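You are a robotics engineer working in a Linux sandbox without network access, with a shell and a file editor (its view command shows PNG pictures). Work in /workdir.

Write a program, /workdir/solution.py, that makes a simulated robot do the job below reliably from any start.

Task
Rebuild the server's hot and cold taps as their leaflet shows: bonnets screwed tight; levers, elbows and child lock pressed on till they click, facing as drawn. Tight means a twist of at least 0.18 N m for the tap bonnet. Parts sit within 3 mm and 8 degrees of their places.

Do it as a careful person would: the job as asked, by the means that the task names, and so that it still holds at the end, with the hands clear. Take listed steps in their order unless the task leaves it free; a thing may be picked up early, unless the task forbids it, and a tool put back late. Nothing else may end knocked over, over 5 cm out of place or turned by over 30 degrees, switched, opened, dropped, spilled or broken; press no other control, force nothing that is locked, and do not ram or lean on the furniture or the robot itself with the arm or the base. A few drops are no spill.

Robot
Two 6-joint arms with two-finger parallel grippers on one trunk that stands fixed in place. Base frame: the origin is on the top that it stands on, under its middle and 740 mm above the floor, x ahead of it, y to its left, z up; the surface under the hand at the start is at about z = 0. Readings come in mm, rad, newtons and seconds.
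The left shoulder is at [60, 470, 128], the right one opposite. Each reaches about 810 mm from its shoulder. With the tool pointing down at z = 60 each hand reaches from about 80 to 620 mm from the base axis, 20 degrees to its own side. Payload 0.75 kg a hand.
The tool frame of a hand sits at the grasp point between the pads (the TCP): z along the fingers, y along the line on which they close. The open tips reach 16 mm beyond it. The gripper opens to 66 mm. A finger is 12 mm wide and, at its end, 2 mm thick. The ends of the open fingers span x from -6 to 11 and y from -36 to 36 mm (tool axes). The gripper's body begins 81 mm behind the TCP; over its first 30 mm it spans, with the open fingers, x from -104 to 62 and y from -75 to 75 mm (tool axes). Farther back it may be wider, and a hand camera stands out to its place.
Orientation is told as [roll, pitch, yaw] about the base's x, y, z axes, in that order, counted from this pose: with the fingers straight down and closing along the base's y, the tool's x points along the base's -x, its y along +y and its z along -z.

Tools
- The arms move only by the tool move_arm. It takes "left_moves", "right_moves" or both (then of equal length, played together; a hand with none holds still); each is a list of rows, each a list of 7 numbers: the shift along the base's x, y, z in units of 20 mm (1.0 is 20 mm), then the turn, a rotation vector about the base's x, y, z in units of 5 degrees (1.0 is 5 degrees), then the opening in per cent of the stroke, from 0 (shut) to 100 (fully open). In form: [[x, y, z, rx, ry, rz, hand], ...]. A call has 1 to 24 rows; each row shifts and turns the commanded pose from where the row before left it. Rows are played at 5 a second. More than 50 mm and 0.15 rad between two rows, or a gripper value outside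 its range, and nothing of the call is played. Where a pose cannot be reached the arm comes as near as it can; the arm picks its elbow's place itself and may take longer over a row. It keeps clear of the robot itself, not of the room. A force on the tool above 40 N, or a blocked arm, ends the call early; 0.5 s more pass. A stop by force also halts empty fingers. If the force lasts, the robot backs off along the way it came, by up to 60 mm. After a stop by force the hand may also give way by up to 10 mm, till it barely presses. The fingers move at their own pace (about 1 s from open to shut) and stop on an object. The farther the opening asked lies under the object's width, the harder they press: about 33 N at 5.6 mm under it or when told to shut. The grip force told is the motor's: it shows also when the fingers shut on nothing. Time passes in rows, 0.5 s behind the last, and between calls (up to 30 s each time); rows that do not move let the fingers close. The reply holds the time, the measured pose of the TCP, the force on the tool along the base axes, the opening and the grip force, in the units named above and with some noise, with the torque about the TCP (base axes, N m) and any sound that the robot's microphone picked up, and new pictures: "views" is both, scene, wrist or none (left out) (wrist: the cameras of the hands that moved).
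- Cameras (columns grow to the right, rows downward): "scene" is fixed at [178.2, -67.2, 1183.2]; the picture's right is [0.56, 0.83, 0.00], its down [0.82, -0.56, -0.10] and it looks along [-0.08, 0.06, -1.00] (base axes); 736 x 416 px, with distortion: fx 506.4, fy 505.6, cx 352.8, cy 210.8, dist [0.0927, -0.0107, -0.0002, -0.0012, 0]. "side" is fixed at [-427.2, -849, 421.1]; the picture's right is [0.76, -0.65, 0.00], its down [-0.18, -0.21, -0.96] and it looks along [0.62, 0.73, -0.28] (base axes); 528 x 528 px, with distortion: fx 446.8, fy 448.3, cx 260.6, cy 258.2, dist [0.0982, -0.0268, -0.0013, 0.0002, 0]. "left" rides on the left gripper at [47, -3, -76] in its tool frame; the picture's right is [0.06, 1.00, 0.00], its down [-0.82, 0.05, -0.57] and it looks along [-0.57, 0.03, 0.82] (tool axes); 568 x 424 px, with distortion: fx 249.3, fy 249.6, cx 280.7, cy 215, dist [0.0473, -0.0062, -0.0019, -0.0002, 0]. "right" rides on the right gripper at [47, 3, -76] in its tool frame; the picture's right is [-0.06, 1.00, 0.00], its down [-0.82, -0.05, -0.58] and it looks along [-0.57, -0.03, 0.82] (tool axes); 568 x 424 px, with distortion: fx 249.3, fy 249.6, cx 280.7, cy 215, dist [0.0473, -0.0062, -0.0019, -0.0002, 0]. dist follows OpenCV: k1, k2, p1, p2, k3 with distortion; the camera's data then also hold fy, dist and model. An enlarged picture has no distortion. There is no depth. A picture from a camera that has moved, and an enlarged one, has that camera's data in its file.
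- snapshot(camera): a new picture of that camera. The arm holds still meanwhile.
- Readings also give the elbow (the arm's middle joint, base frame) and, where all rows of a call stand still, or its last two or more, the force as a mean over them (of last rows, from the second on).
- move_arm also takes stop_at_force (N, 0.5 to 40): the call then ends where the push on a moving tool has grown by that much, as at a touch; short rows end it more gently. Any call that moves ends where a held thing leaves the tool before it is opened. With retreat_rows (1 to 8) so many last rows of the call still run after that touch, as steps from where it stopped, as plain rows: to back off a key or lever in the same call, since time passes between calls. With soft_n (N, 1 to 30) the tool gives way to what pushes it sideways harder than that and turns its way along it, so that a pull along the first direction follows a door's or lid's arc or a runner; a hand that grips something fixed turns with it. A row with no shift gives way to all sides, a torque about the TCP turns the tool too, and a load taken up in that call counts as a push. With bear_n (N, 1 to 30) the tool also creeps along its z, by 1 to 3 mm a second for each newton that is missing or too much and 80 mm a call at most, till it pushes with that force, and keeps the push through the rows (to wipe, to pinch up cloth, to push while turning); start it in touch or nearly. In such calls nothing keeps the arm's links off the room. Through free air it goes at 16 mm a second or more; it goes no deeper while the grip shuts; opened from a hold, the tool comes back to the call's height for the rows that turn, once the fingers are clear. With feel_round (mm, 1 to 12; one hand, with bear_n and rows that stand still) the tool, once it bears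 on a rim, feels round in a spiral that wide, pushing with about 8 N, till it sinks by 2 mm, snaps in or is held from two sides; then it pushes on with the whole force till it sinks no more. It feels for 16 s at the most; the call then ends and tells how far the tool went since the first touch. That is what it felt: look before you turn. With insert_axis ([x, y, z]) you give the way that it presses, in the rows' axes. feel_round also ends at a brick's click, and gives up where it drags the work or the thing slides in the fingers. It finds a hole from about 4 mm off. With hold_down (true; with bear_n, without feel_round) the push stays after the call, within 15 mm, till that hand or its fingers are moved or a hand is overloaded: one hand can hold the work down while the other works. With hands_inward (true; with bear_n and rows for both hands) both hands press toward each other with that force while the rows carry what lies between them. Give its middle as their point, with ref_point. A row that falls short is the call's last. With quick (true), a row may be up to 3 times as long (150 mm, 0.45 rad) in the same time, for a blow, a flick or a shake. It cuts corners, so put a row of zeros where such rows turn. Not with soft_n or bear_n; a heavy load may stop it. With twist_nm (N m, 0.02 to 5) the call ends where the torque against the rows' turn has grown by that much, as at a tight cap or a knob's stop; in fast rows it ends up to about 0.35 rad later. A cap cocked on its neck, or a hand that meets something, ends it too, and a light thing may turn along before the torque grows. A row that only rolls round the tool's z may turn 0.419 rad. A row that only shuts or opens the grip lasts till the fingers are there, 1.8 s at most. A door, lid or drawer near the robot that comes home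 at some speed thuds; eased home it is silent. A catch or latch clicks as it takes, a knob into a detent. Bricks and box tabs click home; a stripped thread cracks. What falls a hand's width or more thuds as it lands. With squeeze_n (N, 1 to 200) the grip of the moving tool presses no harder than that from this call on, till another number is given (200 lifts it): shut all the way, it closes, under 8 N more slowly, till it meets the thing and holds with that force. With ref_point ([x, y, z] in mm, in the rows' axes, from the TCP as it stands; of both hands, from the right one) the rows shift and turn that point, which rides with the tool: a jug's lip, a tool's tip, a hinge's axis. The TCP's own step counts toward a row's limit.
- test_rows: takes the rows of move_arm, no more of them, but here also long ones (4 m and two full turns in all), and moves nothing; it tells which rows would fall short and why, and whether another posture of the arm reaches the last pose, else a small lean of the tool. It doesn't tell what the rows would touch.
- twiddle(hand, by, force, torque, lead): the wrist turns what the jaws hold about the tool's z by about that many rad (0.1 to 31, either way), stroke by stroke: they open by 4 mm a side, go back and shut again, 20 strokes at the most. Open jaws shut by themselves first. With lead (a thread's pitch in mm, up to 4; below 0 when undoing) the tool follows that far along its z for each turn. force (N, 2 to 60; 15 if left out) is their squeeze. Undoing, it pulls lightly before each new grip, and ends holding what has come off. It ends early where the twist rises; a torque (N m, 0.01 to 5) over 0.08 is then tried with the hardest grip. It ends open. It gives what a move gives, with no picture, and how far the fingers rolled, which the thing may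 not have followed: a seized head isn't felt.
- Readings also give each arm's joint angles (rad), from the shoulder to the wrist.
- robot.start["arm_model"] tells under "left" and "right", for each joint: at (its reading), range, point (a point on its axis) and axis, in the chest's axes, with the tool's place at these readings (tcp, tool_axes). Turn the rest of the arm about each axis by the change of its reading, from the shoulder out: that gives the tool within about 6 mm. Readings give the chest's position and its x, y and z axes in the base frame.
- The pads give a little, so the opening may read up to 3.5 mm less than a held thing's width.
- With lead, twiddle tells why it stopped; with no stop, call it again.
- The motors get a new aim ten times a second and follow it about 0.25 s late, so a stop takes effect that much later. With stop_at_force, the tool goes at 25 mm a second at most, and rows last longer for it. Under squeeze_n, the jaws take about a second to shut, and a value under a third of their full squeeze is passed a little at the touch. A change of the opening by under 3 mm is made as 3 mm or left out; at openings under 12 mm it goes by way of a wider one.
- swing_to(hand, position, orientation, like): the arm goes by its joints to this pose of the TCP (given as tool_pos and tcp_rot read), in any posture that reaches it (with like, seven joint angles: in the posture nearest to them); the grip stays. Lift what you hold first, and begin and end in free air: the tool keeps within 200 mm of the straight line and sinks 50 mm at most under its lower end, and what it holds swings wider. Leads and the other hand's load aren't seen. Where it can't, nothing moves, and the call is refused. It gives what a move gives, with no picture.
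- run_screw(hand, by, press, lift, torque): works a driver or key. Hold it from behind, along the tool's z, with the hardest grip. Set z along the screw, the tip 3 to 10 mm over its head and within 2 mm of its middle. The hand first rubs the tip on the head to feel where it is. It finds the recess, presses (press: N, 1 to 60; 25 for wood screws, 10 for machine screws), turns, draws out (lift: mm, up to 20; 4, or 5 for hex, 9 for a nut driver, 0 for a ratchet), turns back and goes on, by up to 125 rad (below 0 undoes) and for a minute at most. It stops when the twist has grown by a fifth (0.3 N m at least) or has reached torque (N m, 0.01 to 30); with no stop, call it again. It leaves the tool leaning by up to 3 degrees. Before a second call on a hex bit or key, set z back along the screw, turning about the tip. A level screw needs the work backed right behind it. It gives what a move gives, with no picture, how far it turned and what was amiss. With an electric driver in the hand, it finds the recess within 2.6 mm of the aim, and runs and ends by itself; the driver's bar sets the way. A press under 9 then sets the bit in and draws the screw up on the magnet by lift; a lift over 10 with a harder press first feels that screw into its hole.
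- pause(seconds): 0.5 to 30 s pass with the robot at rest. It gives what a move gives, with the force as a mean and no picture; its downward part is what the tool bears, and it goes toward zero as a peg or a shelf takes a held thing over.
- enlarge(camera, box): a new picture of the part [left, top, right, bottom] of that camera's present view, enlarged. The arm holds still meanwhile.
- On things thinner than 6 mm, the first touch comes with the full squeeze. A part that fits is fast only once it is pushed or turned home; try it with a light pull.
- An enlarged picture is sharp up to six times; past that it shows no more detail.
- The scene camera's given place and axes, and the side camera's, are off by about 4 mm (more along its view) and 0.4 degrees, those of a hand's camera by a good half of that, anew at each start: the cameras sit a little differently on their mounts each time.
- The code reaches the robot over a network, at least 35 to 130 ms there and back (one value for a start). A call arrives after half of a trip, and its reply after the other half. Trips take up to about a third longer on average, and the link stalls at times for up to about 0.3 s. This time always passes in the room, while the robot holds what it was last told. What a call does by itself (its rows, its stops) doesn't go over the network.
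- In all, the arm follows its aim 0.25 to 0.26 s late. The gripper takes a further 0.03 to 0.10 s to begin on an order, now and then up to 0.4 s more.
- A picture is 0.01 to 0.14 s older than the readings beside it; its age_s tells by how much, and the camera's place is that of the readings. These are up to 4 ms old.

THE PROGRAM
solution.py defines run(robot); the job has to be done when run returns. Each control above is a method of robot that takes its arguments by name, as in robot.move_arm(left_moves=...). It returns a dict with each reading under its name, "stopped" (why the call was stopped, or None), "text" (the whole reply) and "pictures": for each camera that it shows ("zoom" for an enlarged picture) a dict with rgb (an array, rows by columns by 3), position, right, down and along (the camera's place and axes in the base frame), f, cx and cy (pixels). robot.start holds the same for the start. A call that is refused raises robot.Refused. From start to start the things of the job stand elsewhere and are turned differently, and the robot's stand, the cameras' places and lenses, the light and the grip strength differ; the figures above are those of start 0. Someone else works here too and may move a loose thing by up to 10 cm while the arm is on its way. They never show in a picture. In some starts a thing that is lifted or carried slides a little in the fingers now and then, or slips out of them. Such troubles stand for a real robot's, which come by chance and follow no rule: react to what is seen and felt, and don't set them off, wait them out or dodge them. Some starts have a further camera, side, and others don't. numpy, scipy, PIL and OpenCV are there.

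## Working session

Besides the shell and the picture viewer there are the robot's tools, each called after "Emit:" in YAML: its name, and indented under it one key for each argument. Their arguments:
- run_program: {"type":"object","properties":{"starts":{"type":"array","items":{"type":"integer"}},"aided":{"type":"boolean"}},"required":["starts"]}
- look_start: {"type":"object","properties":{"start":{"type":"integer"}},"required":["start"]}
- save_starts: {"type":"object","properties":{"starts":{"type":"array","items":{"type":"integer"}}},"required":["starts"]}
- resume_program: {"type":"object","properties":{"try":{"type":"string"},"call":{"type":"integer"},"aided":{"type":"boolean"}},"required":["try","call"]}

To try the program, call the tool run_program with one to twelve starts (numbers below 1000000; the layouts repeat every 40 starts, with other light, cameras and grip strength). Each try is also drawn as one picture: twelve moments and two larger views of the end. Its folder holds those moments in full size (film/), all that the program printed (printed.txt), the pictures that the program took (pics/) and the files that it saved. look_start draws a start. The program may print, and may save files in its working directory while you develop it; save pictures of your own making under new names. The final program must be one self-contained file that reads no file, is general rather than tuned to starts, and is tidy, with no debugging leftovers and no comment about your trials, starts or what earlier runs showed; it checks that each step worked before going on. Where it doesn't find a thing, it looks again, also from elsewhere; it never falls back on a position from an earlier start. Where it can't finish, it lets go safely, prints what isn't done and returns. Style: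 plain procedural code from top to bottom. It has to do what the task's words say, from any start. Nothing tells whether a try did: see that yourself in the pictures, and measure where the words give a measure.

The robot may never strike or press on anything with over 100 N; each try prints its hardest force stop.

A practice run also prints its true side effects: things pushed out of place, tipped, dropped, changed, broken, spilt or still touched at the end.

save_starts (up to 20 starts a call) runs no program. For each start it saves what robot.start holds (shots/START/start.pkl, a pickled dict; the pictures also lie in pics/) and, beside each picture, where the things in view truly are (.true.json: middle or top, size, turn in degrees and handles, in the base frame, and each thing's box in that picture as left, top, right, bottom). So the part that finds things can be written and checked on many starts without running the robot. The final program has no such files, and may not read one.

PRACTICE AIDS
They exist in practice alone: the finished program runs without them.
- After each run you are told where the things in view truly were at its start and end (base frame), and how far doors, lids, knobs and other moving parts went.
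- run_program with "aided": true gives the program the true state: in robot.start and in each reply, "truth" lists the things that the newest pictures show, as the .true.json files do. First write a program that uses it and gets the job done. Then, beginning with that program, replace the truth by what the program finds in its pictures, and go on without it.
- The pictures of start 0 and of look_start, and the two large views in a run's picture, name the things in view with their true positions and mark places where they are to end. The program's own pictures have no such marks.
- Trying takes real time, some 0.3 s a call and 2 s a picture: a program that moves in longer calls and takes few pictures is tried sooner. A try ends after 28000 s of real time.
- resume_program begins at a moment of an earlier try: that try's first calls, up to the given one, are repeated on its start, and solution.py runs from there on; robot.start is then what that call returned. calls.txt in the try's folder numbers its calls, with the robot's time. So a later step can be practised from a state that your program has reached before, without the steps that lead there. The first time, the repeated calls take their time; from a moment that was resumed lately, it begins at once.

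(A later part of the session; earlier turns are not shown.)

View /workdir/tmp/a.png

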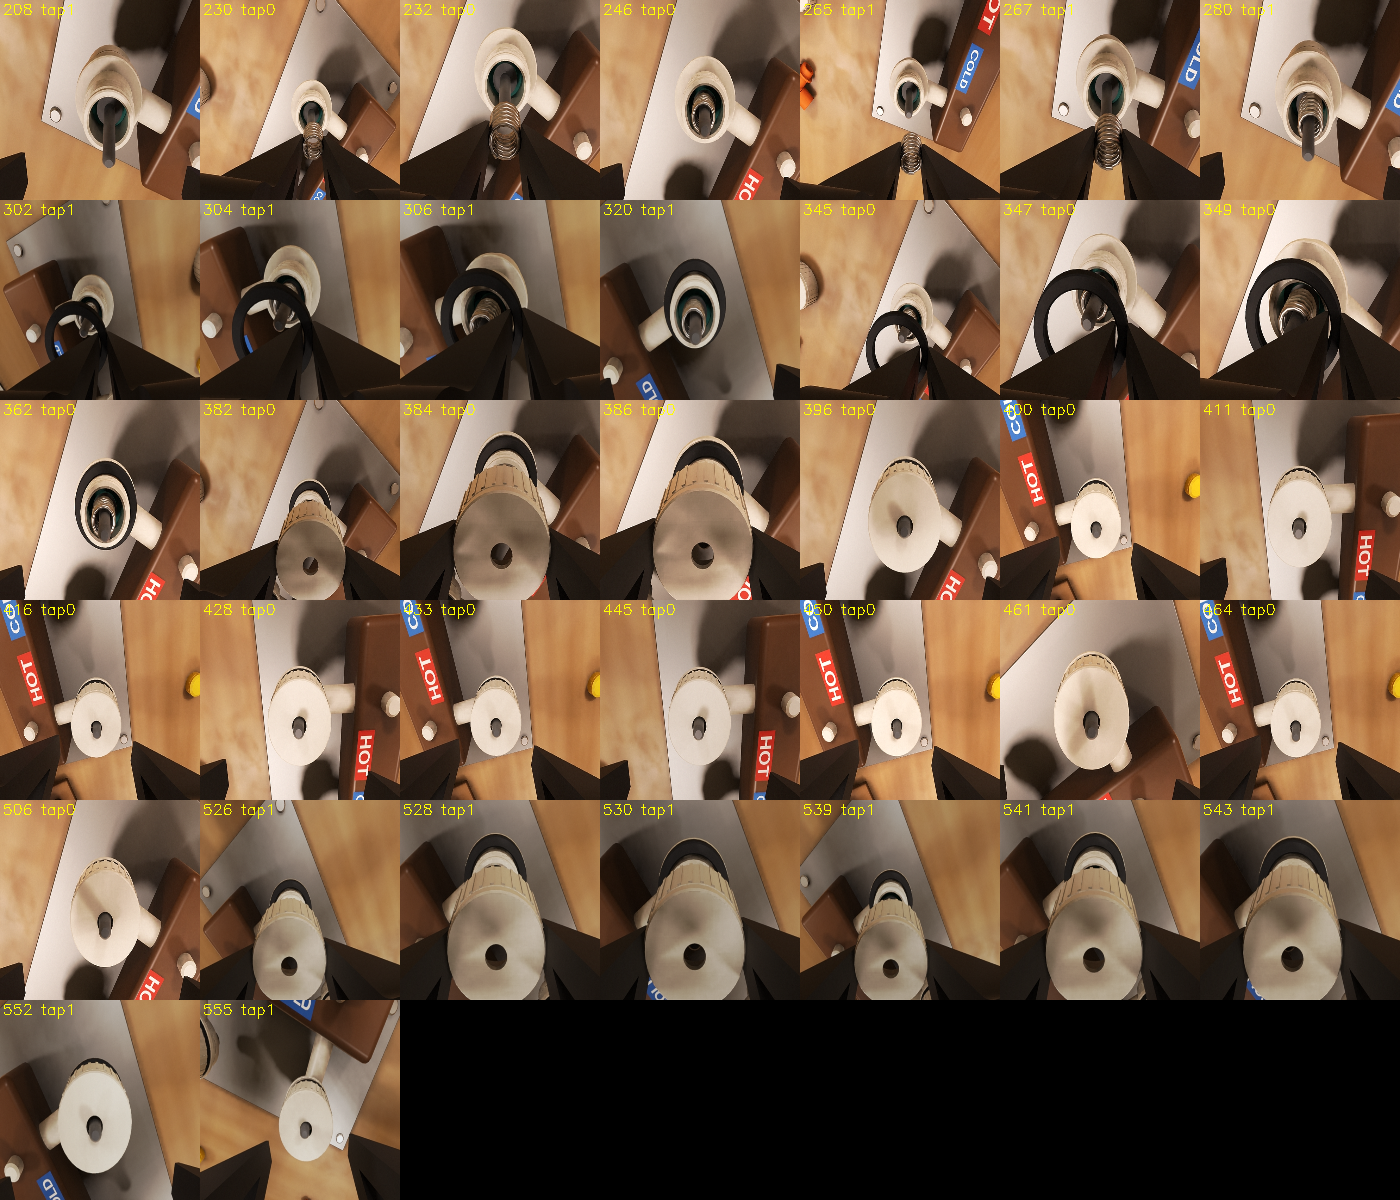

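View /workdir/tmp/b.png

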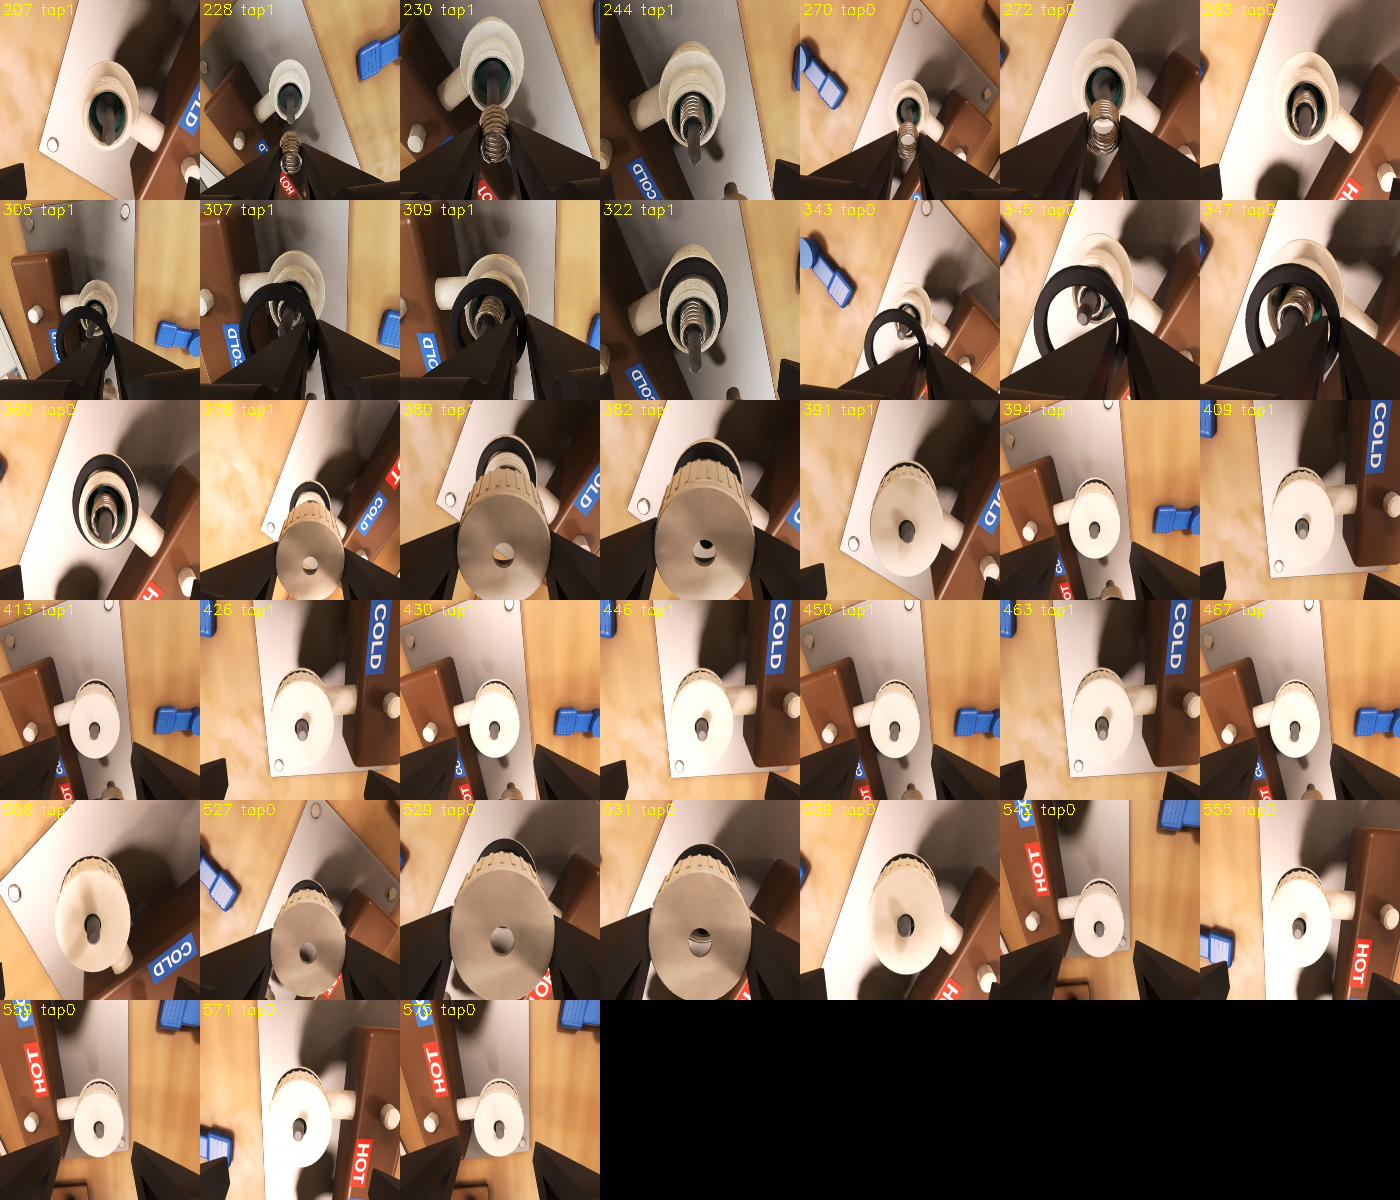

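View /workdir/tmp/c.png

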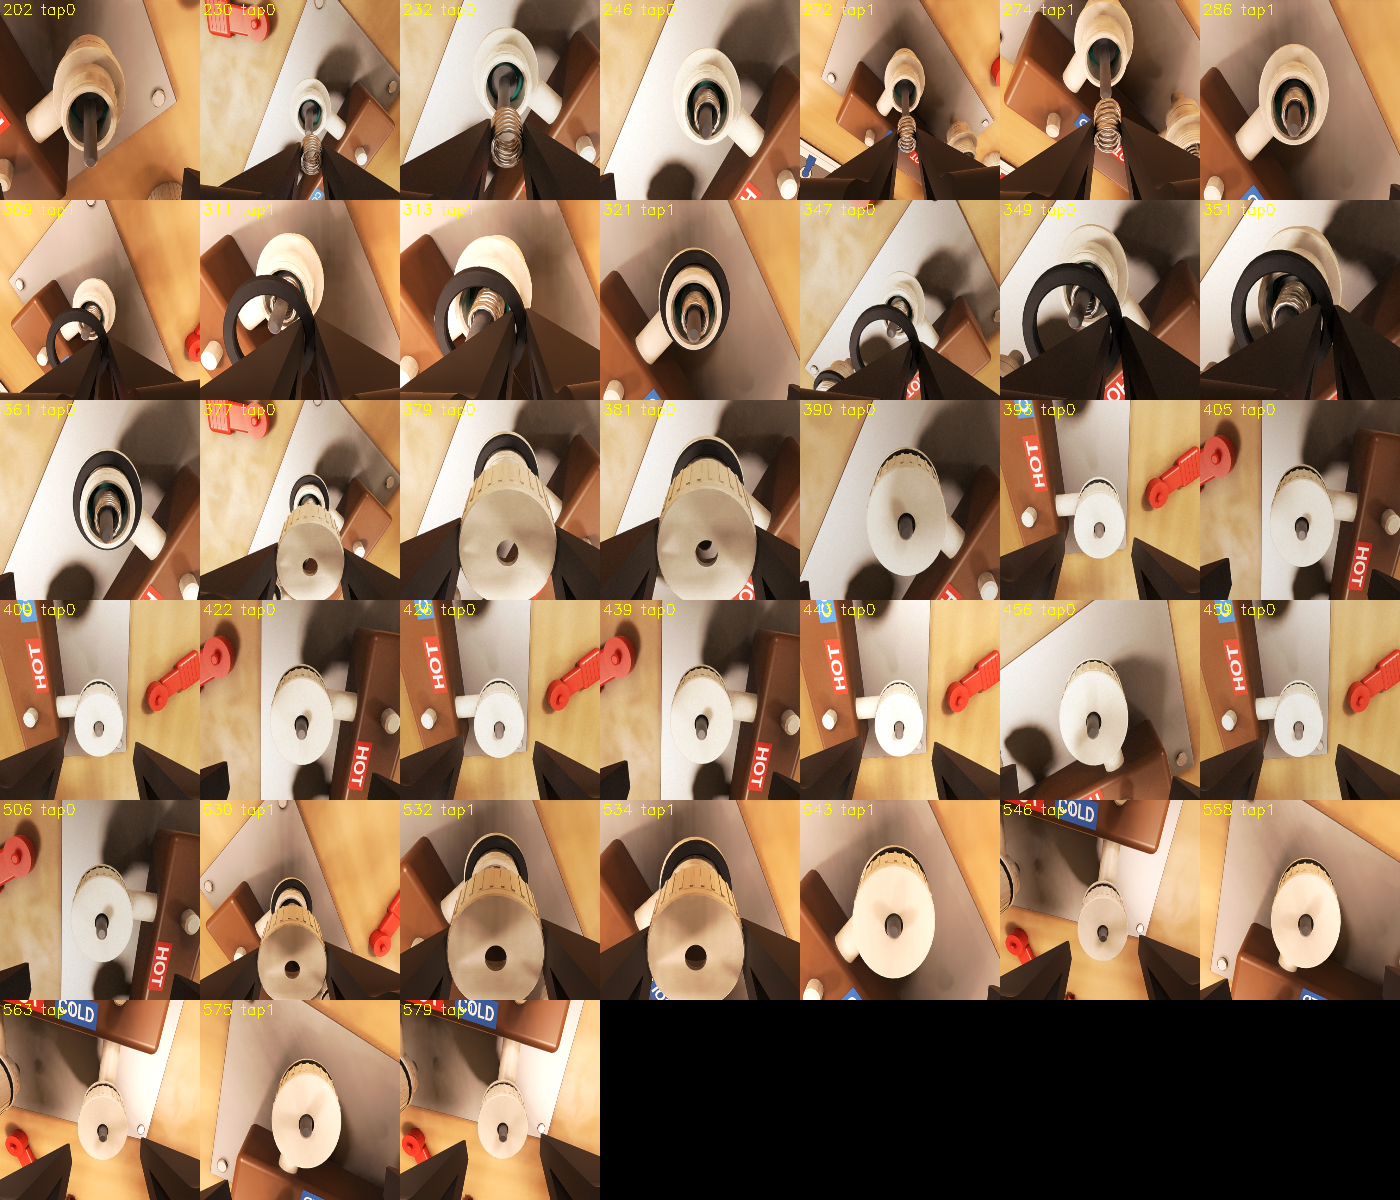

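```bash
cd /workdir && cp cand_077.py good_077.py; for s in 2013 2017 2019 2020 2024; do echo $s; awk '{$1="";$2="";$3="";print}' runs/077_start$s/calls.txt | sort | uniq -c; done | head -40; ls runs/077_start2013/film; cat runs/077_start2013/printed.txt
```

```text
2013
    185    enlarge
    621    move_arm
     12    pause
      6    snapshot
    133    swing_to
2017
    191    enlarge
    634    move_arm
     11    pause
      4    snapshot
    134    swing_to
2019
    180    enlarge
    641    move_arm
     12    pause
      5    snapshot
    129    swing_to
2020
    182    enlarge
    654    move_arm
      9    pause
      4    snapshot
    131    swing_to
2024
    218    enlarge
    603    move_arm
      5    pause
      6    snapshot
    139    swing_to
00_0s.png
01_43s.png
02_92s.png
03_151s.png
04_235s.png
05_361s.png
06_497s.png
07_653s.png
08_809s.png
09_1004s.png
10_1247s.png
11_1487s.png
Both taps are rebuilt.
```

```bash
cd /workdir && grep -h "stopped" runs/073*/out.txt runs/076*/out.txt | cut -c1-220 | head -20; wc -l src/*.py
```

```text
1532.7 #868   <move_arm> {} heard: snap | stopped in row 7 (right hand): the force on the tool passed its limit at 40 N  [cmd=meas]
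1113.3 #747   <move_arm> {'bear_n': 6, 'feel_round': 4, 'insert_axis': [0, 0, -1]} the left tool went since the first touch: [0.2, 0.7, -10.0] | stopped in row 3 (left hand): it sank and bears again, or is held from two 
1379.7 #909   <move_arm> {} heard: snap | stopped in row 6 (left hand): the force on the tool passed its limit at 40 N  [cmd=meas]
1548.7 #1006   <move_arm> {} stopped in row 6 (left hand): the held thing left the tool [cmd=meas]
1020.1 #667   <move_arm> {'bear_n': 6, 'feel_round': 4, 'insert_axis': [0, 0, -1]} the left tool went since the first touch: [0.4, -0.3, -6.5] | stopped in row 3 (left hand): it sank and bears again, or is held from two 
1183.7 #755   <move_arm> {} heard: snap | stopped in row 6 (right hand): the force on the tool passed its limit at 40 N  [cmd=meas]
 252.8 #161   <move_arm> {} stopped in row 3 (right hand): the force on the tool passed its limit at 47 N  [cmd=meas]
 321.8 #197   <move_arm> {} stopped in row 3 (right hand): the force on the tool passed its limit at 42 N  [cmd=meas]
 360.0 #217   <move_arm> {} stopped in row 3 (left hand): the force on the tool passed its limit at 41 N  [cmd=meas]
1055.2 #691   <move_arm> {} heard: snap | stopped in row 4 (left hand): the force on the tool passed its limit at 40 N  [cmd=meas]
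1279.7 #783   <move_arm> {'bear_n': 6, 'feel_round': 4, 'insert_axis': [0, 0, -1]} the right tool went since the first touch: [2.1, -0.9, -5.7] | stopped in row 3 (right hand): it sank and bears again, or is held from tw
1472.0 #915   <move_arm> {} heard: snap | stopped in row 5 (right hand): the force on the tool passed its limit at 40 N  [cmd=meas]
1543.0 #969   <move_arm> {} heard: snap | stopped in row 6 (left hand): the force on the tool passed its limit at 40 N  [cmd=meas]
1062.5 #701   <move_arm> {'bear_n': 6, 'feel_round': 4, 'insert_axis': [0, 0, -1]} the left tool went since the first touch: [0.1, -0.1, -7.3] | stopped in row 3 (left hand): it sank and bears again, or is held from two 
1083.5 #718   <move_arm> {} heard: snap | stopped in row 6 (left hand): the force on the tool passed its limit at 40 N  [cmd=meas]
1406.1 #850   <move_arm> {} stopped in row 6 (right hand): the held thing left the tool [cmd=meas]
   222 src/a_geometry.py
   179 src/b_models.py
   201 src/c_vision.py
   217 src/d_arms.py
   141 src/e_room.py
    91 src/f_calibration.py
   331 src/g_finding.py
   256 src/h_planning.py
   187 src/i_searching.py
   306 src/j_handling.py
   284 src/k_fastening.py
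   144 src/l_job.py
  2559 total
```

```bash
cd /workdir && sed -n 1,620p solution.py
```

```text
"""Rebuilds the server's hot and cold taps as their leaflet shows.

Things are located by fitting their outlines to the edges in pictures. The tap unit itself
serves to calibrate both arms. Lengths are in mm; a pose is a 4 x 4 matrix in the base frame.
"""
from collections import Counter
from itertools import product
from types import SimpleNamespace as Record

import cv2
import numpy as np
from scipy.optimize import least_squares
from scipy.spatial.transform import Rotation

inv = np.linalg.inv
norm = np.linalg.norm


# ---------------------------------------------------------------------------------- geometry

def unit(v):
    v = np.asarray(v, float)
    return v / np.maximum(norm(v, axis=-1, keepdims=True), 1e-12)


def pose_of(axes, place):
    pose = np.zeros(np.shape(axes)[:-2] + (4, 4))
    pose[..., :3, :3], pose[..., :3, 3], pose[..., 3, 3] = axes, place, 1
    return pose


def frame(place=(0, 0, 0), degrees=(0, 0, 0)):
    """The pose at a place, turned by a rotation vector in degrees."""
    return pose_of(Rotation.from_rotvec(np.radians(degrees)).as_matrix(), place)


def swing(point, degrees):
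    """The turn about a point."""
    return frame(point, degrees) @ frame(-np.asarray(point))


def motion(six):
    """The pose for a shift and a rotation vector in rad."""
    return pose_of(Rotation.from_rotvec(six[..., 3:]).as_matrix(), six[..., :3])


def six_of(pose):
    turn = Rotation.from_matrix(pose[..., :3, :3]).as_rotvec()
    return np.concatenate([pose[..., :3, 3], turn], -1)


def apply(pose, points):
    return np.asarray(points, float) @ pose[:3, :3].T + pose[:3, 3]


def lifted(pose, height):
    return frame((0, 0, height)) @ pose


def level_ways(step):
    """Level unit vectors all round, some degrees apart."""
    angles = np.radians(range(0, 360, step))
    return np.c_[np.cos(angles), np.sin(angles), 0 * angles]


def angle_between(a, b):
    return np.degrees(np.arccos(np.clip(np.sum(unit(a) * unit(b), -1), -1, 1)))


def heading(v):
    return np.degrees(np.arctan2(v[1], v[0]))


# ------------------------------------------------------------------------------------ shapes
# A shape is a list of pieces: turned bodies, boxes and drawn lines.

def turned(profile, rings=(), bore=(), at=np.eye(4)):
    """A body about z. Profile, visible rings and bore are lists of (height, radius)."""
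    profile = np.array(profile, float)
    low, high, radius = profile[0, 0], profile[-1, 0], profile[:, 1].max()
    return Record(form="turned", at=at, profile=profile, rings=rings, bore=np.array(bore, float),
                  middle=np.array([0, 0, (low + high) / 2]),
                  half=np.array([radius, radius, (high - low) / 2]))


def box(half, at, rounding=0.0):
    return Record(form="box", at=at, middle=np.zeros(3), half=np.array(half, float),
                  rounding=rounding)


def drawn(points):
    return Record(form="drawn", at=np.eye(4), points=np.array(points, float))


def placed(shape, pose):
    return [Record(**{**vars(piece), "at": pose @ piece.at}) for piece in shape]


def solid(shape):
    return [piece for piece in shape if piece.form != "drawn"]


def middle_of(shape):
    corners = np.vstack([apply(p.at, p.middle + p.half * np.array([[1], [-1]]))
                         for p in solid(shape)])
    return (corners.min(0) + corners.max(0)) / 2


def hull_points(piece):
    """Points whose convex hull is the piece, with some more along its length."""
    if piece.form == "box":
        steps = np.linspace(-1, 1, 4)
        return apply(piece.at, piece.half * np.stack(np.meshgrid(*[steps] * 3), -1).reshape(-1, 3))
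    z = np.r_[piece.profile[:, 0], np.linspace(*piece.profile[[0, -1], 0], 5)][:, None]
    r, a = np.interp(z, *piece.profile.T), np.radians(np.arange(0, 360, 15))
    return apply(piece.at, np.stack([r * np.cos(a), r * np.sin(a), z + 0 * a], -1).reshape(-1, 3))


def heights_of(shape, pose):
    z = apply(pose, np.vstack([hull_points(piece) for piece in solid(shape)]))[:, 2]
    return z.min(), z.max()


def inner_points(shape):
    points = []
    for piece in solid(shape):
        steps = np.stack(np.meshgrid(*[np.linspace(-0.85, 0.85, 6)] * 3), -1).reshape(-1, 3)
        grid = apply(piece.at, piece.middle + piece.half * steps)
        points.append(grid[encloses(piece, grid)])
    return np.vstack(points)


def covering_balls(shape, margin):
    """Balls (x, y, z, radius, margin) in a row along each piece."""
    balls = []
    for piece in solid(shape):
        wide = piece.half[0] if piece.form == "turned" else norm(piece.half[:2])
        count = int(piece.half[2] / wide) + 1
        step = piece.half[2] / count
        for z in step * np.arange(1 - count, count, 2):
            balls.append([*apply(piece.at, piece.middle + [0, 0, z]), np.hypot(wide, step), margin])
    return balls


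def round_about(point, radius):
    return point + radius * np.vstack([np.eye(3), -np.eye(3)])


def encloses(piece, points, skin=0.15):
    p = apply(inv(piece.at), points)
    if piece.form == "box":
        return distance_to(piece, points) < -skin
    z, r = p[..., 2], np.hypot(p[..., 0], p[..., 1])
    wall = np.minimum(np.interp(z - skin, *piece.profile.T), np.interp(z + skin, *piece.profile.T))
    inside = (np.abs(z - piece.middle[2]) < piece.half[2] - skin) & (r < wall - skin)
    return inside & (r > np.interp(z, *piece.bore.T) + skin) if len(piece.bore) else inside


def distance_to(piece, points):
    """Signed distance to a box, or to the cylinder round a turned body."""
    p = np.abs(apply(inv(piece.at), points) - piece.middle)
    if piece.form == "box":
        d = p - (piece.half - piece.rounding)
        return norm(np.maximum(d, 0), axis=-1) + np.minimum(d.max(-1), 0) - piece.rounding
    side, end = np.hypot(p[..., 0], p[..., 1]) - piece.half[0], p[..., 2] - piece.half[2]
    outside = np.hypot(np.maximum(side, 0), np.maximum(end, 0))
    return outside + np.minimum(np.maximum(side, end), 0)


def along_line(a, b, step):
    count = max(1, int(norm(b - a) / step))
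    share = (np.arange(count) + 0.5)[:, None] / count
    return a + (b - a) * share, np.tile(unit(b - a), (count, 1))


def edges_of(piece, eye, step):
    """Points and directions along the edges that a piece shows to an eye."""
    eye = apply(inv(piece.at), eye)
    found = [(np.zeros((0, 3)), np.zeros((0, 3)))]
    if piece.form == "drawn":
        found += [along_line(a, b, step) for a, b in zip(piece.points, piece.points[1:])]
    elif piece.form == "turned":
        for z, r in piece.rings:
            a = np.linspace(0, 2 * np.pi, max(10, int(2 * np.pi * r / step)), endpoint=False)
            c, s = np.cos(a), np.sin(a)
            found.append((np.c_[r * c, r * s, z + 0 * a], np.c_[-s, c, 0 * a]))
        for (z0, r0), (z1, r1) in zip(piece.profile, piece.profile[1:]):
            cosine = (r0 + (r1 - r0) * (eye[2] - z0) / (z1 - z0)) / max(norm(eye[:2]), 1e-6)
            if z1 - z0 > 1.2 and abs(cosine) < 1:
                for a in np.arctan2(eye[1], eye[0]) + np.arccos(cosine) * np.array([1, -1]):
                    out = np.array([np.cos(a), np.sin(a), 0])
                    found.append(along_line(out * r0 + [0, 0, z0], out * r1 + [0, 0, z1], step))
    else:
        core = np.diag(piece.half - piece.rounding)
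        for i in range(3):
            for a, b in ((1, 1), (1, -1), (-1, 1), (-1, -1)):
                u, v = a * core[(i + 1) % 3], b * core[(i + 2) % 3]
                out = unit(np.cross(core[i], u + v - eye))
                out *= np.sign(out @ (unit(u) + unit(v)))
                if piece.rounding == 0 or min(out @ u, out @ v) >= 0:
                    middle = u + v + piece.rounding * out
                    found.append(along_line(middle - core[i], middle + core[i], step))
    points, directions = (np.vstack(x) for x in zip(*found))
    return apply(piece.at, points), directions @ piece.at[:3, :3].T


def hidden_by(shape, points, eye):
    """Which of some points a shape hides from an eye."""
    rays = unit(eye - points)
    hidden = np.zeros(len(points), bool)
    for piece in solid(shape):
        to_middle = apply(piece.at, piece.middle) - points
        nearest = np.sum(to_middle * rays, 1)
        chord = np.sqrt(np.maximum(piece.half @ piece.half - np.sum(to_middle ** 2, 1)
                                   + nearest ** 2, 0))
        ask = ~hidden & (chord > 0) & (nearest + chord > 0.4)
        first, last = np.maximum(nearest - chord, 0.4)[ask], (nearest + chord)[ask]
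        steps = first[:, None] + (last - first)[:, None] * np.linspace(0, 1, 30) ** 1.5
        samples = points[ask, None] + rays[ask, None] * steps[..., None]
        hidden[ask] = encloses(piece, samples).any(1)
    return hidden


# -------------------------------------------------------------------------------- the things
# The tap unit's frame lies on the top between the taps, with x toward the manifold and y toward
# the hot tap. A part's frame lies in the middle of its underside, turned as when it is fitted.

HOT, COLD = 1, -1
TAP_Y, POST_X, RIM_Z, MANIFOLD_Z = 48.0, 62.0, 82.0, 63.9
PEDESTAL = np.array([48.0, 0, 18])
COIL_PITCH = 2.9


def tap_unit():
    """Manifold and plate; then for each tap its body, post, pipe, label and screws."""
    shape = [box((19.9, 84.85, 29.95), frame((59.9, 0, 33.95)), 5.5),
             box((64.3, 114.3, 2), frame((28.3, 0, 2)), 0.5)]
    for side in (HOT, COLD):
        y = side * TAP_Y
        label = [(45.7, 3.8), (58, 3.8), (58, 34.2), (45.7, 34.2), (45.7, 3.8)]
        shape += [
            turned([(21.5, 5.84), (34.5, 7.6)], [(21.5, 5.84)], (), frame((0, y, 0))),
            turned([(34.5, 7.6), (44, 15.17), (62.1, 15.17)], [(44, 15.17)],
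                   [(49.9, -1), (50, 10.27)], frame((0, y, 0))),
            turned([(62.15, 19.12), (65.05, 19.12)], [(62.15, 19.12), (65.05, 19.12)],
                   [(0, 10.27)], frame((0, y, 0))),
            turned([(65.05, 13.82), (81.2, 13.82), (RIM_Z, 13)], [(80.6, 10.27)],
                   [(80.6, 10.27), (RIM_Z, 11.5)], frame((0, y, 0))),
            turned([(MANIFOLD_Z, 5.08), (74.3, 5.08)], [(MANIFOLD_Z, 5.08)], (),
                   frame((POST_X, y, 0))),
            turned([(13, 7.6), (40, 7.6)], [(40, 7.6)], (), frame((0, y, 50.75), (0, 90, 0))),
            drawn([(a, side * b, MANIFOLD_Z) for a, b in label])]
        shape += [turned([(4, 4.44), (5, 4.44)], [(5, 4.44)], (), frame((x, side * 104.25, 0)))
                  for x in (-26.35, 82.7)]
    return shape


def lever_shape(with_peg):
    shape = [turned([(0, 11), (18.8, 11)], [(0, 11), (18.8, 11), (0, 4.8), (1.5, 3.3)],
                    [(0, 4.8), (1.5, 3.3), (12, 3.3), (12.1, -1)]),
             box((12, 8.95, 5.25), frame((-21, 0, 5.2)), 1.4),
             box((11.8, 12.9, 5.35), frame((-40.05, 0, 5.15)), 3.6)]
    return shape + [turned([(18.8, 3), (24.8, 3), (25.8, 2)], [(25.8, 2)])] * with_peg


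def elbow_shape():
    outlet = frame((0, 0, 20.5), (0, 90, 0))
    return [turned([(0.35, 8.95), (25, 8.95), (28, 5.9)], [(0.35, 8.95), (14, 8.95), (28, 5.9)],
                   [(14, 6), (14.1, -1)]),
            turned([(7, 6.2), (28.5, 6.2)], [(28.5, 6.2)], (), outlet),
            turned([(19.85, 8.9), (22, 8.9)], [(19.85, 8.9), (22, 8.9)], (), outlet)]


UNIT = tap_unit()
UNIT_MIDDLE = frame((30, 0, 50))

SHAPES = {
    "cup": [turned([(0, 8.4), (1.55, 9.93), (19.5, 9.93), (20, 9.5)],
                   [(0, 8.4), (1.55, 9.93), (6.15, 9.93), (19.5, 9.93), (20, 4.8), (18.45, 3.26)],
                   [(5.9, -1), (6, 3.26), (18.45, 3.26), (20, 4.8)])],
    "stem": [turned([(0, 3), (14.1, 3)], [(0, 3)]),
             turned([(14.1, 7), (16.7, 7)], [(14.1, 7), (16.7, 7)]),
             turned([(16.7, 3), (50.8, 3), (52, 1.8)], [(52, 1.8)])],
    "spring": [turned([(0.7, 6.5), (15, 6.5)], [(0.7, 6.5), (15.3, 6.2), (15.3, 5.05)],
                      [(0, 5.05)])],
    "ring": [turned([(0.5, 18.4), (4.6, 18.4)],
                    [(0.5, 18.4), (4.6, 18.4), (4.5, 14.05), (0.5, 14.05)], [(0, 14.05)])],
    "bonnet": [turned([(0.4, 18.7), (19.5, 18.7), (19.6, 18.5), (22.4, 18.5)],
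                      [(0.4, 18.7), (22.3, 18.5), (22.4, 4.05), (1.2, 14.4)],
                      [(0, 15.6), (19, 14.4), (19.1, 4.05)])],
    "elbow": elbow_shape(),
    "red lever": lever_shape(True),
    "blue lever": lever_shape(False),
    "block": [box((75, 28, 4), frame((0, 0, 4))),
              turned([(8, 16), (18, 16)], [(8, 16), (18, 16)], (), frame((48, 0, 0))),
              turned([(8, 3.5), (16, 3.5)], [(16, 3.5)]),
              turned([(8, 8.5), (18, 8.5)], [(8, 8.5), (18, 8.5), (18, 3.5)], (),
                     frame((-48, 0, 0)))],
    "leaflet": [box((1, 210, 152), frame((76, 0, 132), (0, 30, 0)))],
    "lock": [turned([(0.1, 9), (11.6, 9), (13.6, 7)], [(0.1, 9), (11.6, 9), (13.6, 7), (0, 4.3)],
                    [(8.5, 3.3), (8.6, -1)])],
}

# The edge of a finger near its tip as the hand's camera sees it; y counts from the pad.
FINGER_EDGE = np.array([(13.35, 13.05, -9.35), (8.42, 1.65, 15.97), (8.72, 0, 15.06),
                        (-1.09, -0.1, 14.85), (-10.05, 2.43, -9.35)])
# Cuts through a finger: z, least and greatest x, inner and outer y.
FINGER_CUTS = np.array([(15.5, -1.1, 8.6, 0, 2), (-9.35, -10.05, 13.35, 2.4, 13.05),
                        (-35, -22.5, 22, 4.8, 23), (-50, -30, 30, 6, 28), (-78, -22, 22, 8, 28)])


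def finger_points(points, width):
    return [(points + [0, width / 2, 0]) * [1, side, 1] for side in (1, -1)]


def hand_balls(width):
    """Balls (x, y, z, radius, margin) in the tool frame that cover the hand."""
    balls = []
    for z in (14.6, 12, 8.5, 4, -2, -9, -18, -30, -45, -64):
        low, high, inner, outer = (np.interp(-z, -FINGER_CUTS[:, 0], c) for c in FINGER_CUTS.T[1:])
        r = (outer - inner) / 2
        for x in np.linspace(low + r, high - r, 3):
            balls += [(x, side * (width / 2 + inner + r), z, r, (15 - z) / 25) for side in (1, -1)]
    balls += [(x, y, -90, 14, 4) for x in (-12, 12) for y in np.linspace(-64, 64, 8)]
    balls += [(x, y, z, 16, 5) for x, z in ((-92, -110), (-71, -123)) for y in (-8, 8)]
    balls += [(51, 0, -82, 12, 4), (33, 0, -84, 8, 4), (-45, 0, -122, 16, 5), (-8, 0, -115, 28, 5),
              (0, 0, -150, 32, 6), (0, 0, -195, 42, 8)]
    return np.array(balls)


PINCH, TIP = np.array([3.7, 0, 14.0]), np.array([3.7, 0, 16.0])
UPRIGHT, LYING, INVERTED = (0, 0, 0), (0, 90, 0), (180, 0, 0)
ANY_HUE = (-180, 540)


def hold(point, width, turns=range(0, 360, 15), axis=(0, 0, 1), cost=0.0, off=(0, 0), lean=181):
    """Frames in a part, with y along the line on which the fingers close, and its width there.
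    off: their x and y from the point; lean: how far from the part's top the fingers may come."""
    frames = [frame(point, np.multiply(axis, turn)) @ frame((*off, 0)) for turn in turns]
    return Record(frames=frames, width=width, cost=cost, lean=lean)


def kind(sides, colour, rests, holds, seat, mouth, let_go, squeeze, **more):
    """colour: one or more ranges of its lightness, chroma and hue.
    rests: the ways it can rest on a top, as turns about its x, y and z; the usual ones lead.
    topples: slants from which it falls upright, for a part that can't be turned over otherwise.
    seat, mouth, let_go: its underside's height when home, at the first touch and when released.
    clear: the height from which it has to come straight down.
    stir, lead: the circling and the offset toward the camera with which it is put in.
    short: how far toward the shoulder it is aimed; on an edge, the arm gives way outward.
    lean: the most that the tool may lean while it is put in.
    cant: how the tool is tipped for that, so that a finger inside it keeps off the stem.
    by_feel: whether it is held firmly, and felt onto its post where it sticks.
    opens: how much the fingers open to let it go.
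    top: the height on it where it is pressed home, and the fingers' opening for that.
    """
    usual = dict(usual=1, topples=[], x=0.0, round=True, soft=False, clear=mouth, stir=0.6,
                 lead=0.0, short=0.0, lean=29, cant=np.eye(4), by_feel=False, opens=8, top=None,
                 grey=ANY_HUE in colour)
    return Record(sides=sides, colour=np.reshape(colour, (-1, 3, 2)), rests=rests, holds=holds,
                  seat=seat, mouth=mouth, let_go=let_go, squeeze=squeeze, **{**usual, **more})


def lever_kind(side, colour, tilt):
    return kind([side], colour, [UPRIGHT, (180, tilt, 0), (90, 0, -2.5), (-90, 0, 2.5)],
                [hold((0, 0, 9), 22, (0, 180, -15, 15, 165, 195)),
                 hold((-18, 0, 5.2), 10.5, (90, -90), (1, 0, 0), 0.5),
                 hold((0, 0, 15.5), 22, (90, 270), cost=3, lean=54)],
                95, 108.2, 97, 15, round=False, top=(18.8, 13), topples=[(0, -52, 0), (0, -66, 0)])


# In the leaflet's order.
KINDS = {
    "cup": kind([HOT, COLD], [(15, 101), (12, 150), (160, 215), (1, 25), (4, 150), (135, 225)],
                [UPRIGHT, LYING, INVERTED],
                [hold((0, 0, 15), 19.8)], 50, RIM_Z, 73, 5, soft=True, stir=1.2, lead=0.7),
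    "stem": kind([HOT, COLD], [(0, 72), (0, 19), ANY_HUE], [UPRIGHT, (0, 96.7, 0)],
                 [hold((0, 0, 32), 6), hold((0, 0, 45), 6, cost=0.5)]
                 + [hold((0, 0, 45), 6, cost=0.9, off=(x, 0), lean=30) for x in (-2.5, 2.5)],
                 56, 70, 60, 10, clear=RIM_Z, lean=59),
    "spring": kind([HOT, COLD], [(0, 101), (0, 24), ANY_HUE], [UPRIGHT, LYING],
                   [hold((0, 0, 9.5), 12.6)], 72.7, 108, 90, 8, usual=2, lean=59),
    "ring": kind([HOT, COLD], [(0, 55), (0, 15), ANY_HUE], [UPRIGHT, LYING],
                 [hold((0, 0, 2.8), 5.3, off=(0, 15.75)),
                  hold((0, 0, 4.2), 5.3, cost=3, off=(0, 15.75))],
                 66, 84, 82.3, 10, clear=108, opens=3, stir=0, topples=[(0, 50, 0), (0, 130, 0)],
                 cant=swing(PINCH - [0, 15.75, 0], (6, 0, 0))),
    "bonnet": kind([HOT, COLD], [(48, 101), (0, 27), ANY_HUE], [UPRIGHT, LYING, INVERTED],
                   [hold((0, 0, 12), 37)], 71, 88, 78, 12, clear=108),
    "elbow": kind([HOT, COLD], [(15, 90), (46, 150), (39, 68), (70, 101), (60, 150), (39, 98)],
                  [(90, 0, -5.3), (-90, 0, 5.3), UPRIGHT, (0, 37, 0), (180, 3, 0)],
                  [hold((0, 0, 15), 18, (0, 180)), hold((9.9, 0, 20.35), 37.8, (90, 270), cost=2),
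                   hold((0, 0, 14), 28, (90, -90), (1, 0, 0), 2)],
                  64, 76, 67, 6, usual=2, x=POST_X, round=False, soft=True, short=1.0,
                  by_feel=True, top=(28, 0)),
    "red lever": lever_kind(HOT, [(15, 95), (22, 150), (5, 43)], 17),
    "blue lever": lever_kind(COLD, [(10, 101), (11, 150), (240, 305)], 12),
    "lock": kind([HOT], [(45, 101), (14, 150), (88, 120), (30, 101), (48, 150), (70, 120)],
                 [UPRIGHT, LYING, INVERTED], [hold((0, 0, 6.5), 18)], 114, 121, 116, 12,
                 top=(13.6, 0)),
}


# ---------------------------------------------------------------------------------- pictures

def camera_pose(picture):
    u, _, v = np.linalg.svd(np.array([picture["right"], picture["down"], picture["along"]]).T)
    return pose_of(u @ v, picture["position"])


def shrunk(picture, f):
    """A picture with no longer a focal length than f: its edges are crisper, its grain is less."""
    share = min(f / picture["f"], 1.0)
    rgb = cv2.resize(picture["rgb"], None, fx=share, fy=share, interpolation=cv2.INTER_AREA)
    centre = {key: (picture[key] + 0.5) * share - 0.5 for key in ("cx", "cy")}
    return {**picture, **centre, "rgb": rgb, "f": picture["f"] * share}


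def make_view(picture, pose=None):
    """An undistorted picture in Lab colours, with its camera and a mask of what to ignore."""
    rgb, f = picture["rgb"], picture["f"]
    centre = np.array([picture["cx"], picture["cy"]])
    mask = np.zeros(rgb.shape[:2], np.uint8)
    if "dist" in picture:
        given = np.array([[f, 0, centre[0]], [0, picture.get("fy", f), centre[1]], [0, 0, 1]])
        square = np.array([[f, 0, centre[0]], [0, f, centre[1]], [0, 0, 1]])
        x, y = cv2.initUndistortRectifyMap(given, np.array(picture["dist"], float), None, square,
                                           rgb.shape[1::-1], cv2.CV_32FC1)
        rgb = cv2.remap(rgb, x, y, cv2.INTER_LINEAR, None, cv2.BORDER_REPLICATE)
        mask = cv2.remap(mask, x, y, cv2.INTER_NEAREST, None, cv2.BORDER_CONSTANT, 1)
    smooth = cv2.GaussianBlur(rgb.astype(np.float32) / 255, (0, 0), 0.8)
    return Record(rgb=rgb, lab=cv2.cvtColor(smooth, cv2.COLOR_RGB2Lab), f=f, centre=centre,
                  pose=camera_pose(picture) if pose is None else pose, size=rgb.shape[1::-1],
                  mask=mask, responses={})


def pixels(view, points):
    p = apply(inv(view.pose), points)
    return p[..., :2] / np.maximum(p[..., 2:], 1.0) * view.f + view.centre


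def on_plane(view, pixel, height):
    """Where the ray through a pixel meets a level plane."""
    ray = view.pose[:3, :3] @ np.r_[(np.asarray(pixel) - view.centre) / view.f, 1]
    return view.pose[:3, 3] + ray * (height - view.pose[2, 3]) / min(ray[2], -1e-3)


def in_sight(view, points):
    u = pixels(view, points)
    seen = (u > 3).all(1) & (u < np.array(view.size) - 4).all(1)
    seen[seen] = view.mask[u[seen, 1].astype(int), u[seen, 0].astype(int)] == 0
    return seen


def mask_out(view, points, margin):
    """Ignores the convex hull of some points, widened by a margin in pixels."""
    hull = cv2.convexHull(np.clip(pixels(view, points), -9000, 9000).astype(np.int32))
    cv2.fillConvexPoly(view.mask, hull, 1)
    cv2.polylines(view.mask, [hull], True, 1, 2 * int(np.ceil(margin)) + 1)


def outline(view, shape, pose, step, screens=()):
    """The visible edge points of a shape and their directions, in the shape's frame."""
    eye = apply(inv(pose), view.pose[:3, 3])
    points, directions = (np.vstack(x) for x in zip(*(edges_of(p, eye, step) for p in shape)))
    seen = in_sight(view, apply(pose, points))
    seen[seen] = ~hidden_by(shape + placed(screens, inv(pose)), points[seen], eye)
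    return points[seen], directions[seen]


def pixel_normals(view, pose, points, directions):
    u = pixels(view, apply(pose, points))
    t = unit(pixels(view, apply(pose, points + 0.05 * directions)) - u)
    return u, np.c_[-t[:, 1], t[:, 0]]


def shade_gain(lightness):
    """How much more a step in colour counts in deep shade."""
    return np.clip(32 / (lightness + 1), 1, 3)


def nearest_edges(view, u, normals, width):
    """For each pixel the offset along its normal to the likeliest edge, and a weight."""
    pitch = max(0.5, width / 5)
    offsets = np.arange(-16, 17) * pitch
    image = view.lab if pitch < 1.3 else cv2.GaussianBlur(view.lab, (0, 0), 0.6 * pitch)
    profile = 0
    for aside in (-1.5, 0, 1.5):
        start = u + aside * np.c_[normals[:, 1], -normals[:, 0]]
        at = (start[:, None] + offsets[:, None] * normals[:, None]).astype(np.float32)
        profile += cv2.remap(image, at, None, cv2.INTER_LINEAR, None, cv2.BORDER_REPLICATE) / 3
    slope = norm(profile[:, 2:] - profile[:, :-2], axis=2) / (2 * min(pitch, 1.3))
    before, here, after, offsets = slope[:, :-2], slope[:, 1:-1], slope[:, 2:], offsets[2:-2]
    strength = here * shade_gain(profile[:, 2:-2, 0])
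    score = (here >= before) * (here >= after) * np.minimum(strength, 12)
    score = score * np.exp(-0.5 * (offsets / (1.5 * width)) ** 2)
    best = np.arange(len(u)), score.argmax(1)
    a, b, c = before[best], here[best], after[best]
    fine = np.clip(0.5 * (a - c) / np.minimum(a - 2 * b + c, -1e-6), -0.5, 0.5)
    weight = (score[best] > 0) * strength[best] ** 2 / (strength[best] ** 2 + 1.5 ** 2)
    return offsets[best[1]] + pitch * fine, weight


def fit(view, shape, pose, about, spread, start=None, widths=(6, 4, 2.5, 1.5, 1, 1), step=1.0,
        screens=()):
    """Moves a shape from its expected pose till its outline lies on the picture's edges.

    The spread (3 x mm, 3 x degrees) tells how well that pose is known, along and round the axes
    of the frame `about`. The quality is the share of the outline that found an edge.
    """
    local = inv(about) @ pose
    shape = placed(shape, local)
    now = about if start is None else start @ inv(local)
    prior = np.diag(np.r_[spread[:3], np.radians(spread[3:])] ** -2.0)
    for i, width in enumerate(widths):
        if i % 2 == 0 or i == len(widths) - 1:
            points, directions = outline(view, shape, now, step, screens)
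        if len(points) < 8:
            return Record(pose=pose, quality=0.0, count=0, covariance=inv(prior))
        u, normals = pixel_normals(view, now, points, directions)
        offset, weight = nearest_edges(view, u, normals, width)
        seen_from = inv(view.pose) @ now
        p = apply(seen_from, points)
        pull = np.c_[normals, -np.sum(normals * p[:, :2], 1) / p[:, 2]] * view.f / p[:, 2:]
        pull = pull @ seen_from[:3, :3]
        jacobian = np.c_[pull, np.cross(points, pull)]
        so_far, x = six_of(inv(about) @ now), np.zeros(6)
        for scale in (width, width, width / 2, width / 2, width / 2):
            w = weight / (1 + ((offset - jacobian @ x) / scale) ** 2) ** 2 / (2 * width ** 2)
            information = jacobian.T @ (jacobian * w[:, None]) + prior
            x = np.linalg.solve(information, jacobian.T @ (w * offset) - prior @ so_far)
        now = now @ motion(x)
    quality = float(np.mean(weight * np.exp(-0.5 * (offset - jacobian @ x) ** 2)))
    return Record(pose=now @ local, quality=quality, count=len(points),
                  covariance=inv(information))


def edge_responses(view, shrink):
    """How much each pixel of the shrunk picture looks like an edge, for eight directions."""
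    if shrink not in view.responses:
        image = cv2.resize(view.lab, None, fx=1 / shrink, fy=1 / shrink,
                           interpolation=cv2.INTER_AREA)
        gx, gy = cv2.Sobel(image, -1, 1, 0) / 8, cv2.Sobel(image, -1, 0, 1) / 8
        xx, xy, yy = (gx * gx).sum(2), (gx * gy).sum(2), (gy * gy).sum(2)
        layers, faint = [], (3 / shade_gain(image[..., 0])) ** 2
        for a in np.arange(8) * np.pi / 8:
            c, s = float(np.cos(a)), float(np.sin(a))
            energy = np.maximum(c * c * xx + 2 * c * s * xy + s * s * yy, 0)
            r = (energy / (xx + yy + 1e-6)) ** 4 * energy / (energy + faint)
            layers.append(cv2.GaussianBlur(r, (0, 0), 0.9) - 0.7 * cv2.GaussianBlur(r, (0, 0), 5))
        view.responses[shrink] = np.array(layers)
    return view.responses[shrink]


def best_shift(view, shape, pose, reach, shrink, step, screens=()):
    """Slides an outline over the picture by up to `reach` pixels: best score and its shift."""
    points, directions = outline(view, shape, pose, step, screens)
    if len(points) < 8:
        return 0.0, np.zeros(2)
    u, normals = pixel_normals(view, pose, points, directions)
    n = int(reach / shrink) + 1
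    responses = edge_responses(view, shrink)
    heeded = cv2.resize(view.mask, responses.shape[:0:-1], interpolation=cv2.INTER_NEAREST) == 0
    padded = np.pad(responses * heeded, ((0, 0), (n, n + 1), (n, n + 1)))
    layer = np.round(np.arctan2(normals[:, 1], normals[:, 0]) / np.pi * 8).astype(int) % 8
    corner = np.round((u + 0.5) / shrink - 0.5).astype(int)
    score = sum(padded[k, y:y + 2 * n + 1, x:x + 2 * n + 1] for k, (x, y) in zip(layer, corner))
    y, x = np.unravel_index(score.argmax(), score.shape)
    return float(score.max()) / (len(points) + 10), shrink * np.array([x - n, y - n], float)


def swung(view, pose, point, shift):
    """A pose turned about the camera so that a point of it moves by some pixels."""
    eye = view.pose[:3, 3]
    ray = view.pose[:3, :3] @ np.r_[(pixels(view, point) + shift - view.centre) / view.f, 1]
    turn = np.degrees(np.cross(unit(point - eye), unit(ray)))
    return swing(eye, turn) @ pose


def slid(view, pose, point, shift):
    """A pose shifted level so that a point of it moves by some pixels."""
    return frame(on_plane(view, pixels(view, point) + shift, point[2]) - point) @ pose


def scale_at(view, point):
    """Pixels to the mm."""
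    return view.f / max(apply(inv(view.pose), point)[2], 30.0)


def locate(view, shape, poses, reach, grain, spread, screens=(), keep=2):
    """The best fit of a shape within some reach of any of some poses, sought at some grain."""
    centre, trials = middle_of(shape), []
    for pose in poses:
        middle = apply(pose, centre)
        scale = scale_at(view, middle)
        shrink = int(np.clip(round(grain * scale), 1, 6))
        score, shift = best_shift(view, shape, pose, reach * scale, shrink, 1.5 * grain, screens)
        trials.append((score, slid(view, pose, middle, shift), shrink))
    trials.sort(key=lambda trial: -trial[0])
    fits = [fit(view, shape, pose, frame(apply(pose, centre)), spread, None,
                np.maximum(shrink * np.array([2, 1.5, 1, 0.6, 0, 0]), 1), grain, screens)
            for _, pose, shrink in trials[:keep]]
    return max(fits, key=lambda found: found.quality * min(found.count / 30, 1))


# -------------------------------------------------------------------------------------- arms
# Joint angles q are the true ones, counted alike for both arms; a reading is q - offsets.

HANDS = ("left", "right")
FINGERS_DOWN = np.diag([-1.0, 1.0, -1.0])
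LOWEST = np.array([-2.4, -1.6, 0.3, -2.3, 0.3, -2.9])
HIGHEST = np.array([2.4, 1.17, 2.85, 2.3, 2.12, 2.9])
FRICTION = np.array([2.2, 3.5, 7.0, 1.5, 2.5, 2.0]) / 1000
STROKE = 66.0


def read_pose(reply, hand):
    axes = Rotation.from_euler("xyz", reply[hand + "_tcp_rot"]).as_matrix() @ FINGERS_DOWN
    return pose_of(axes, reply[hand + "_tool_pos"])
```

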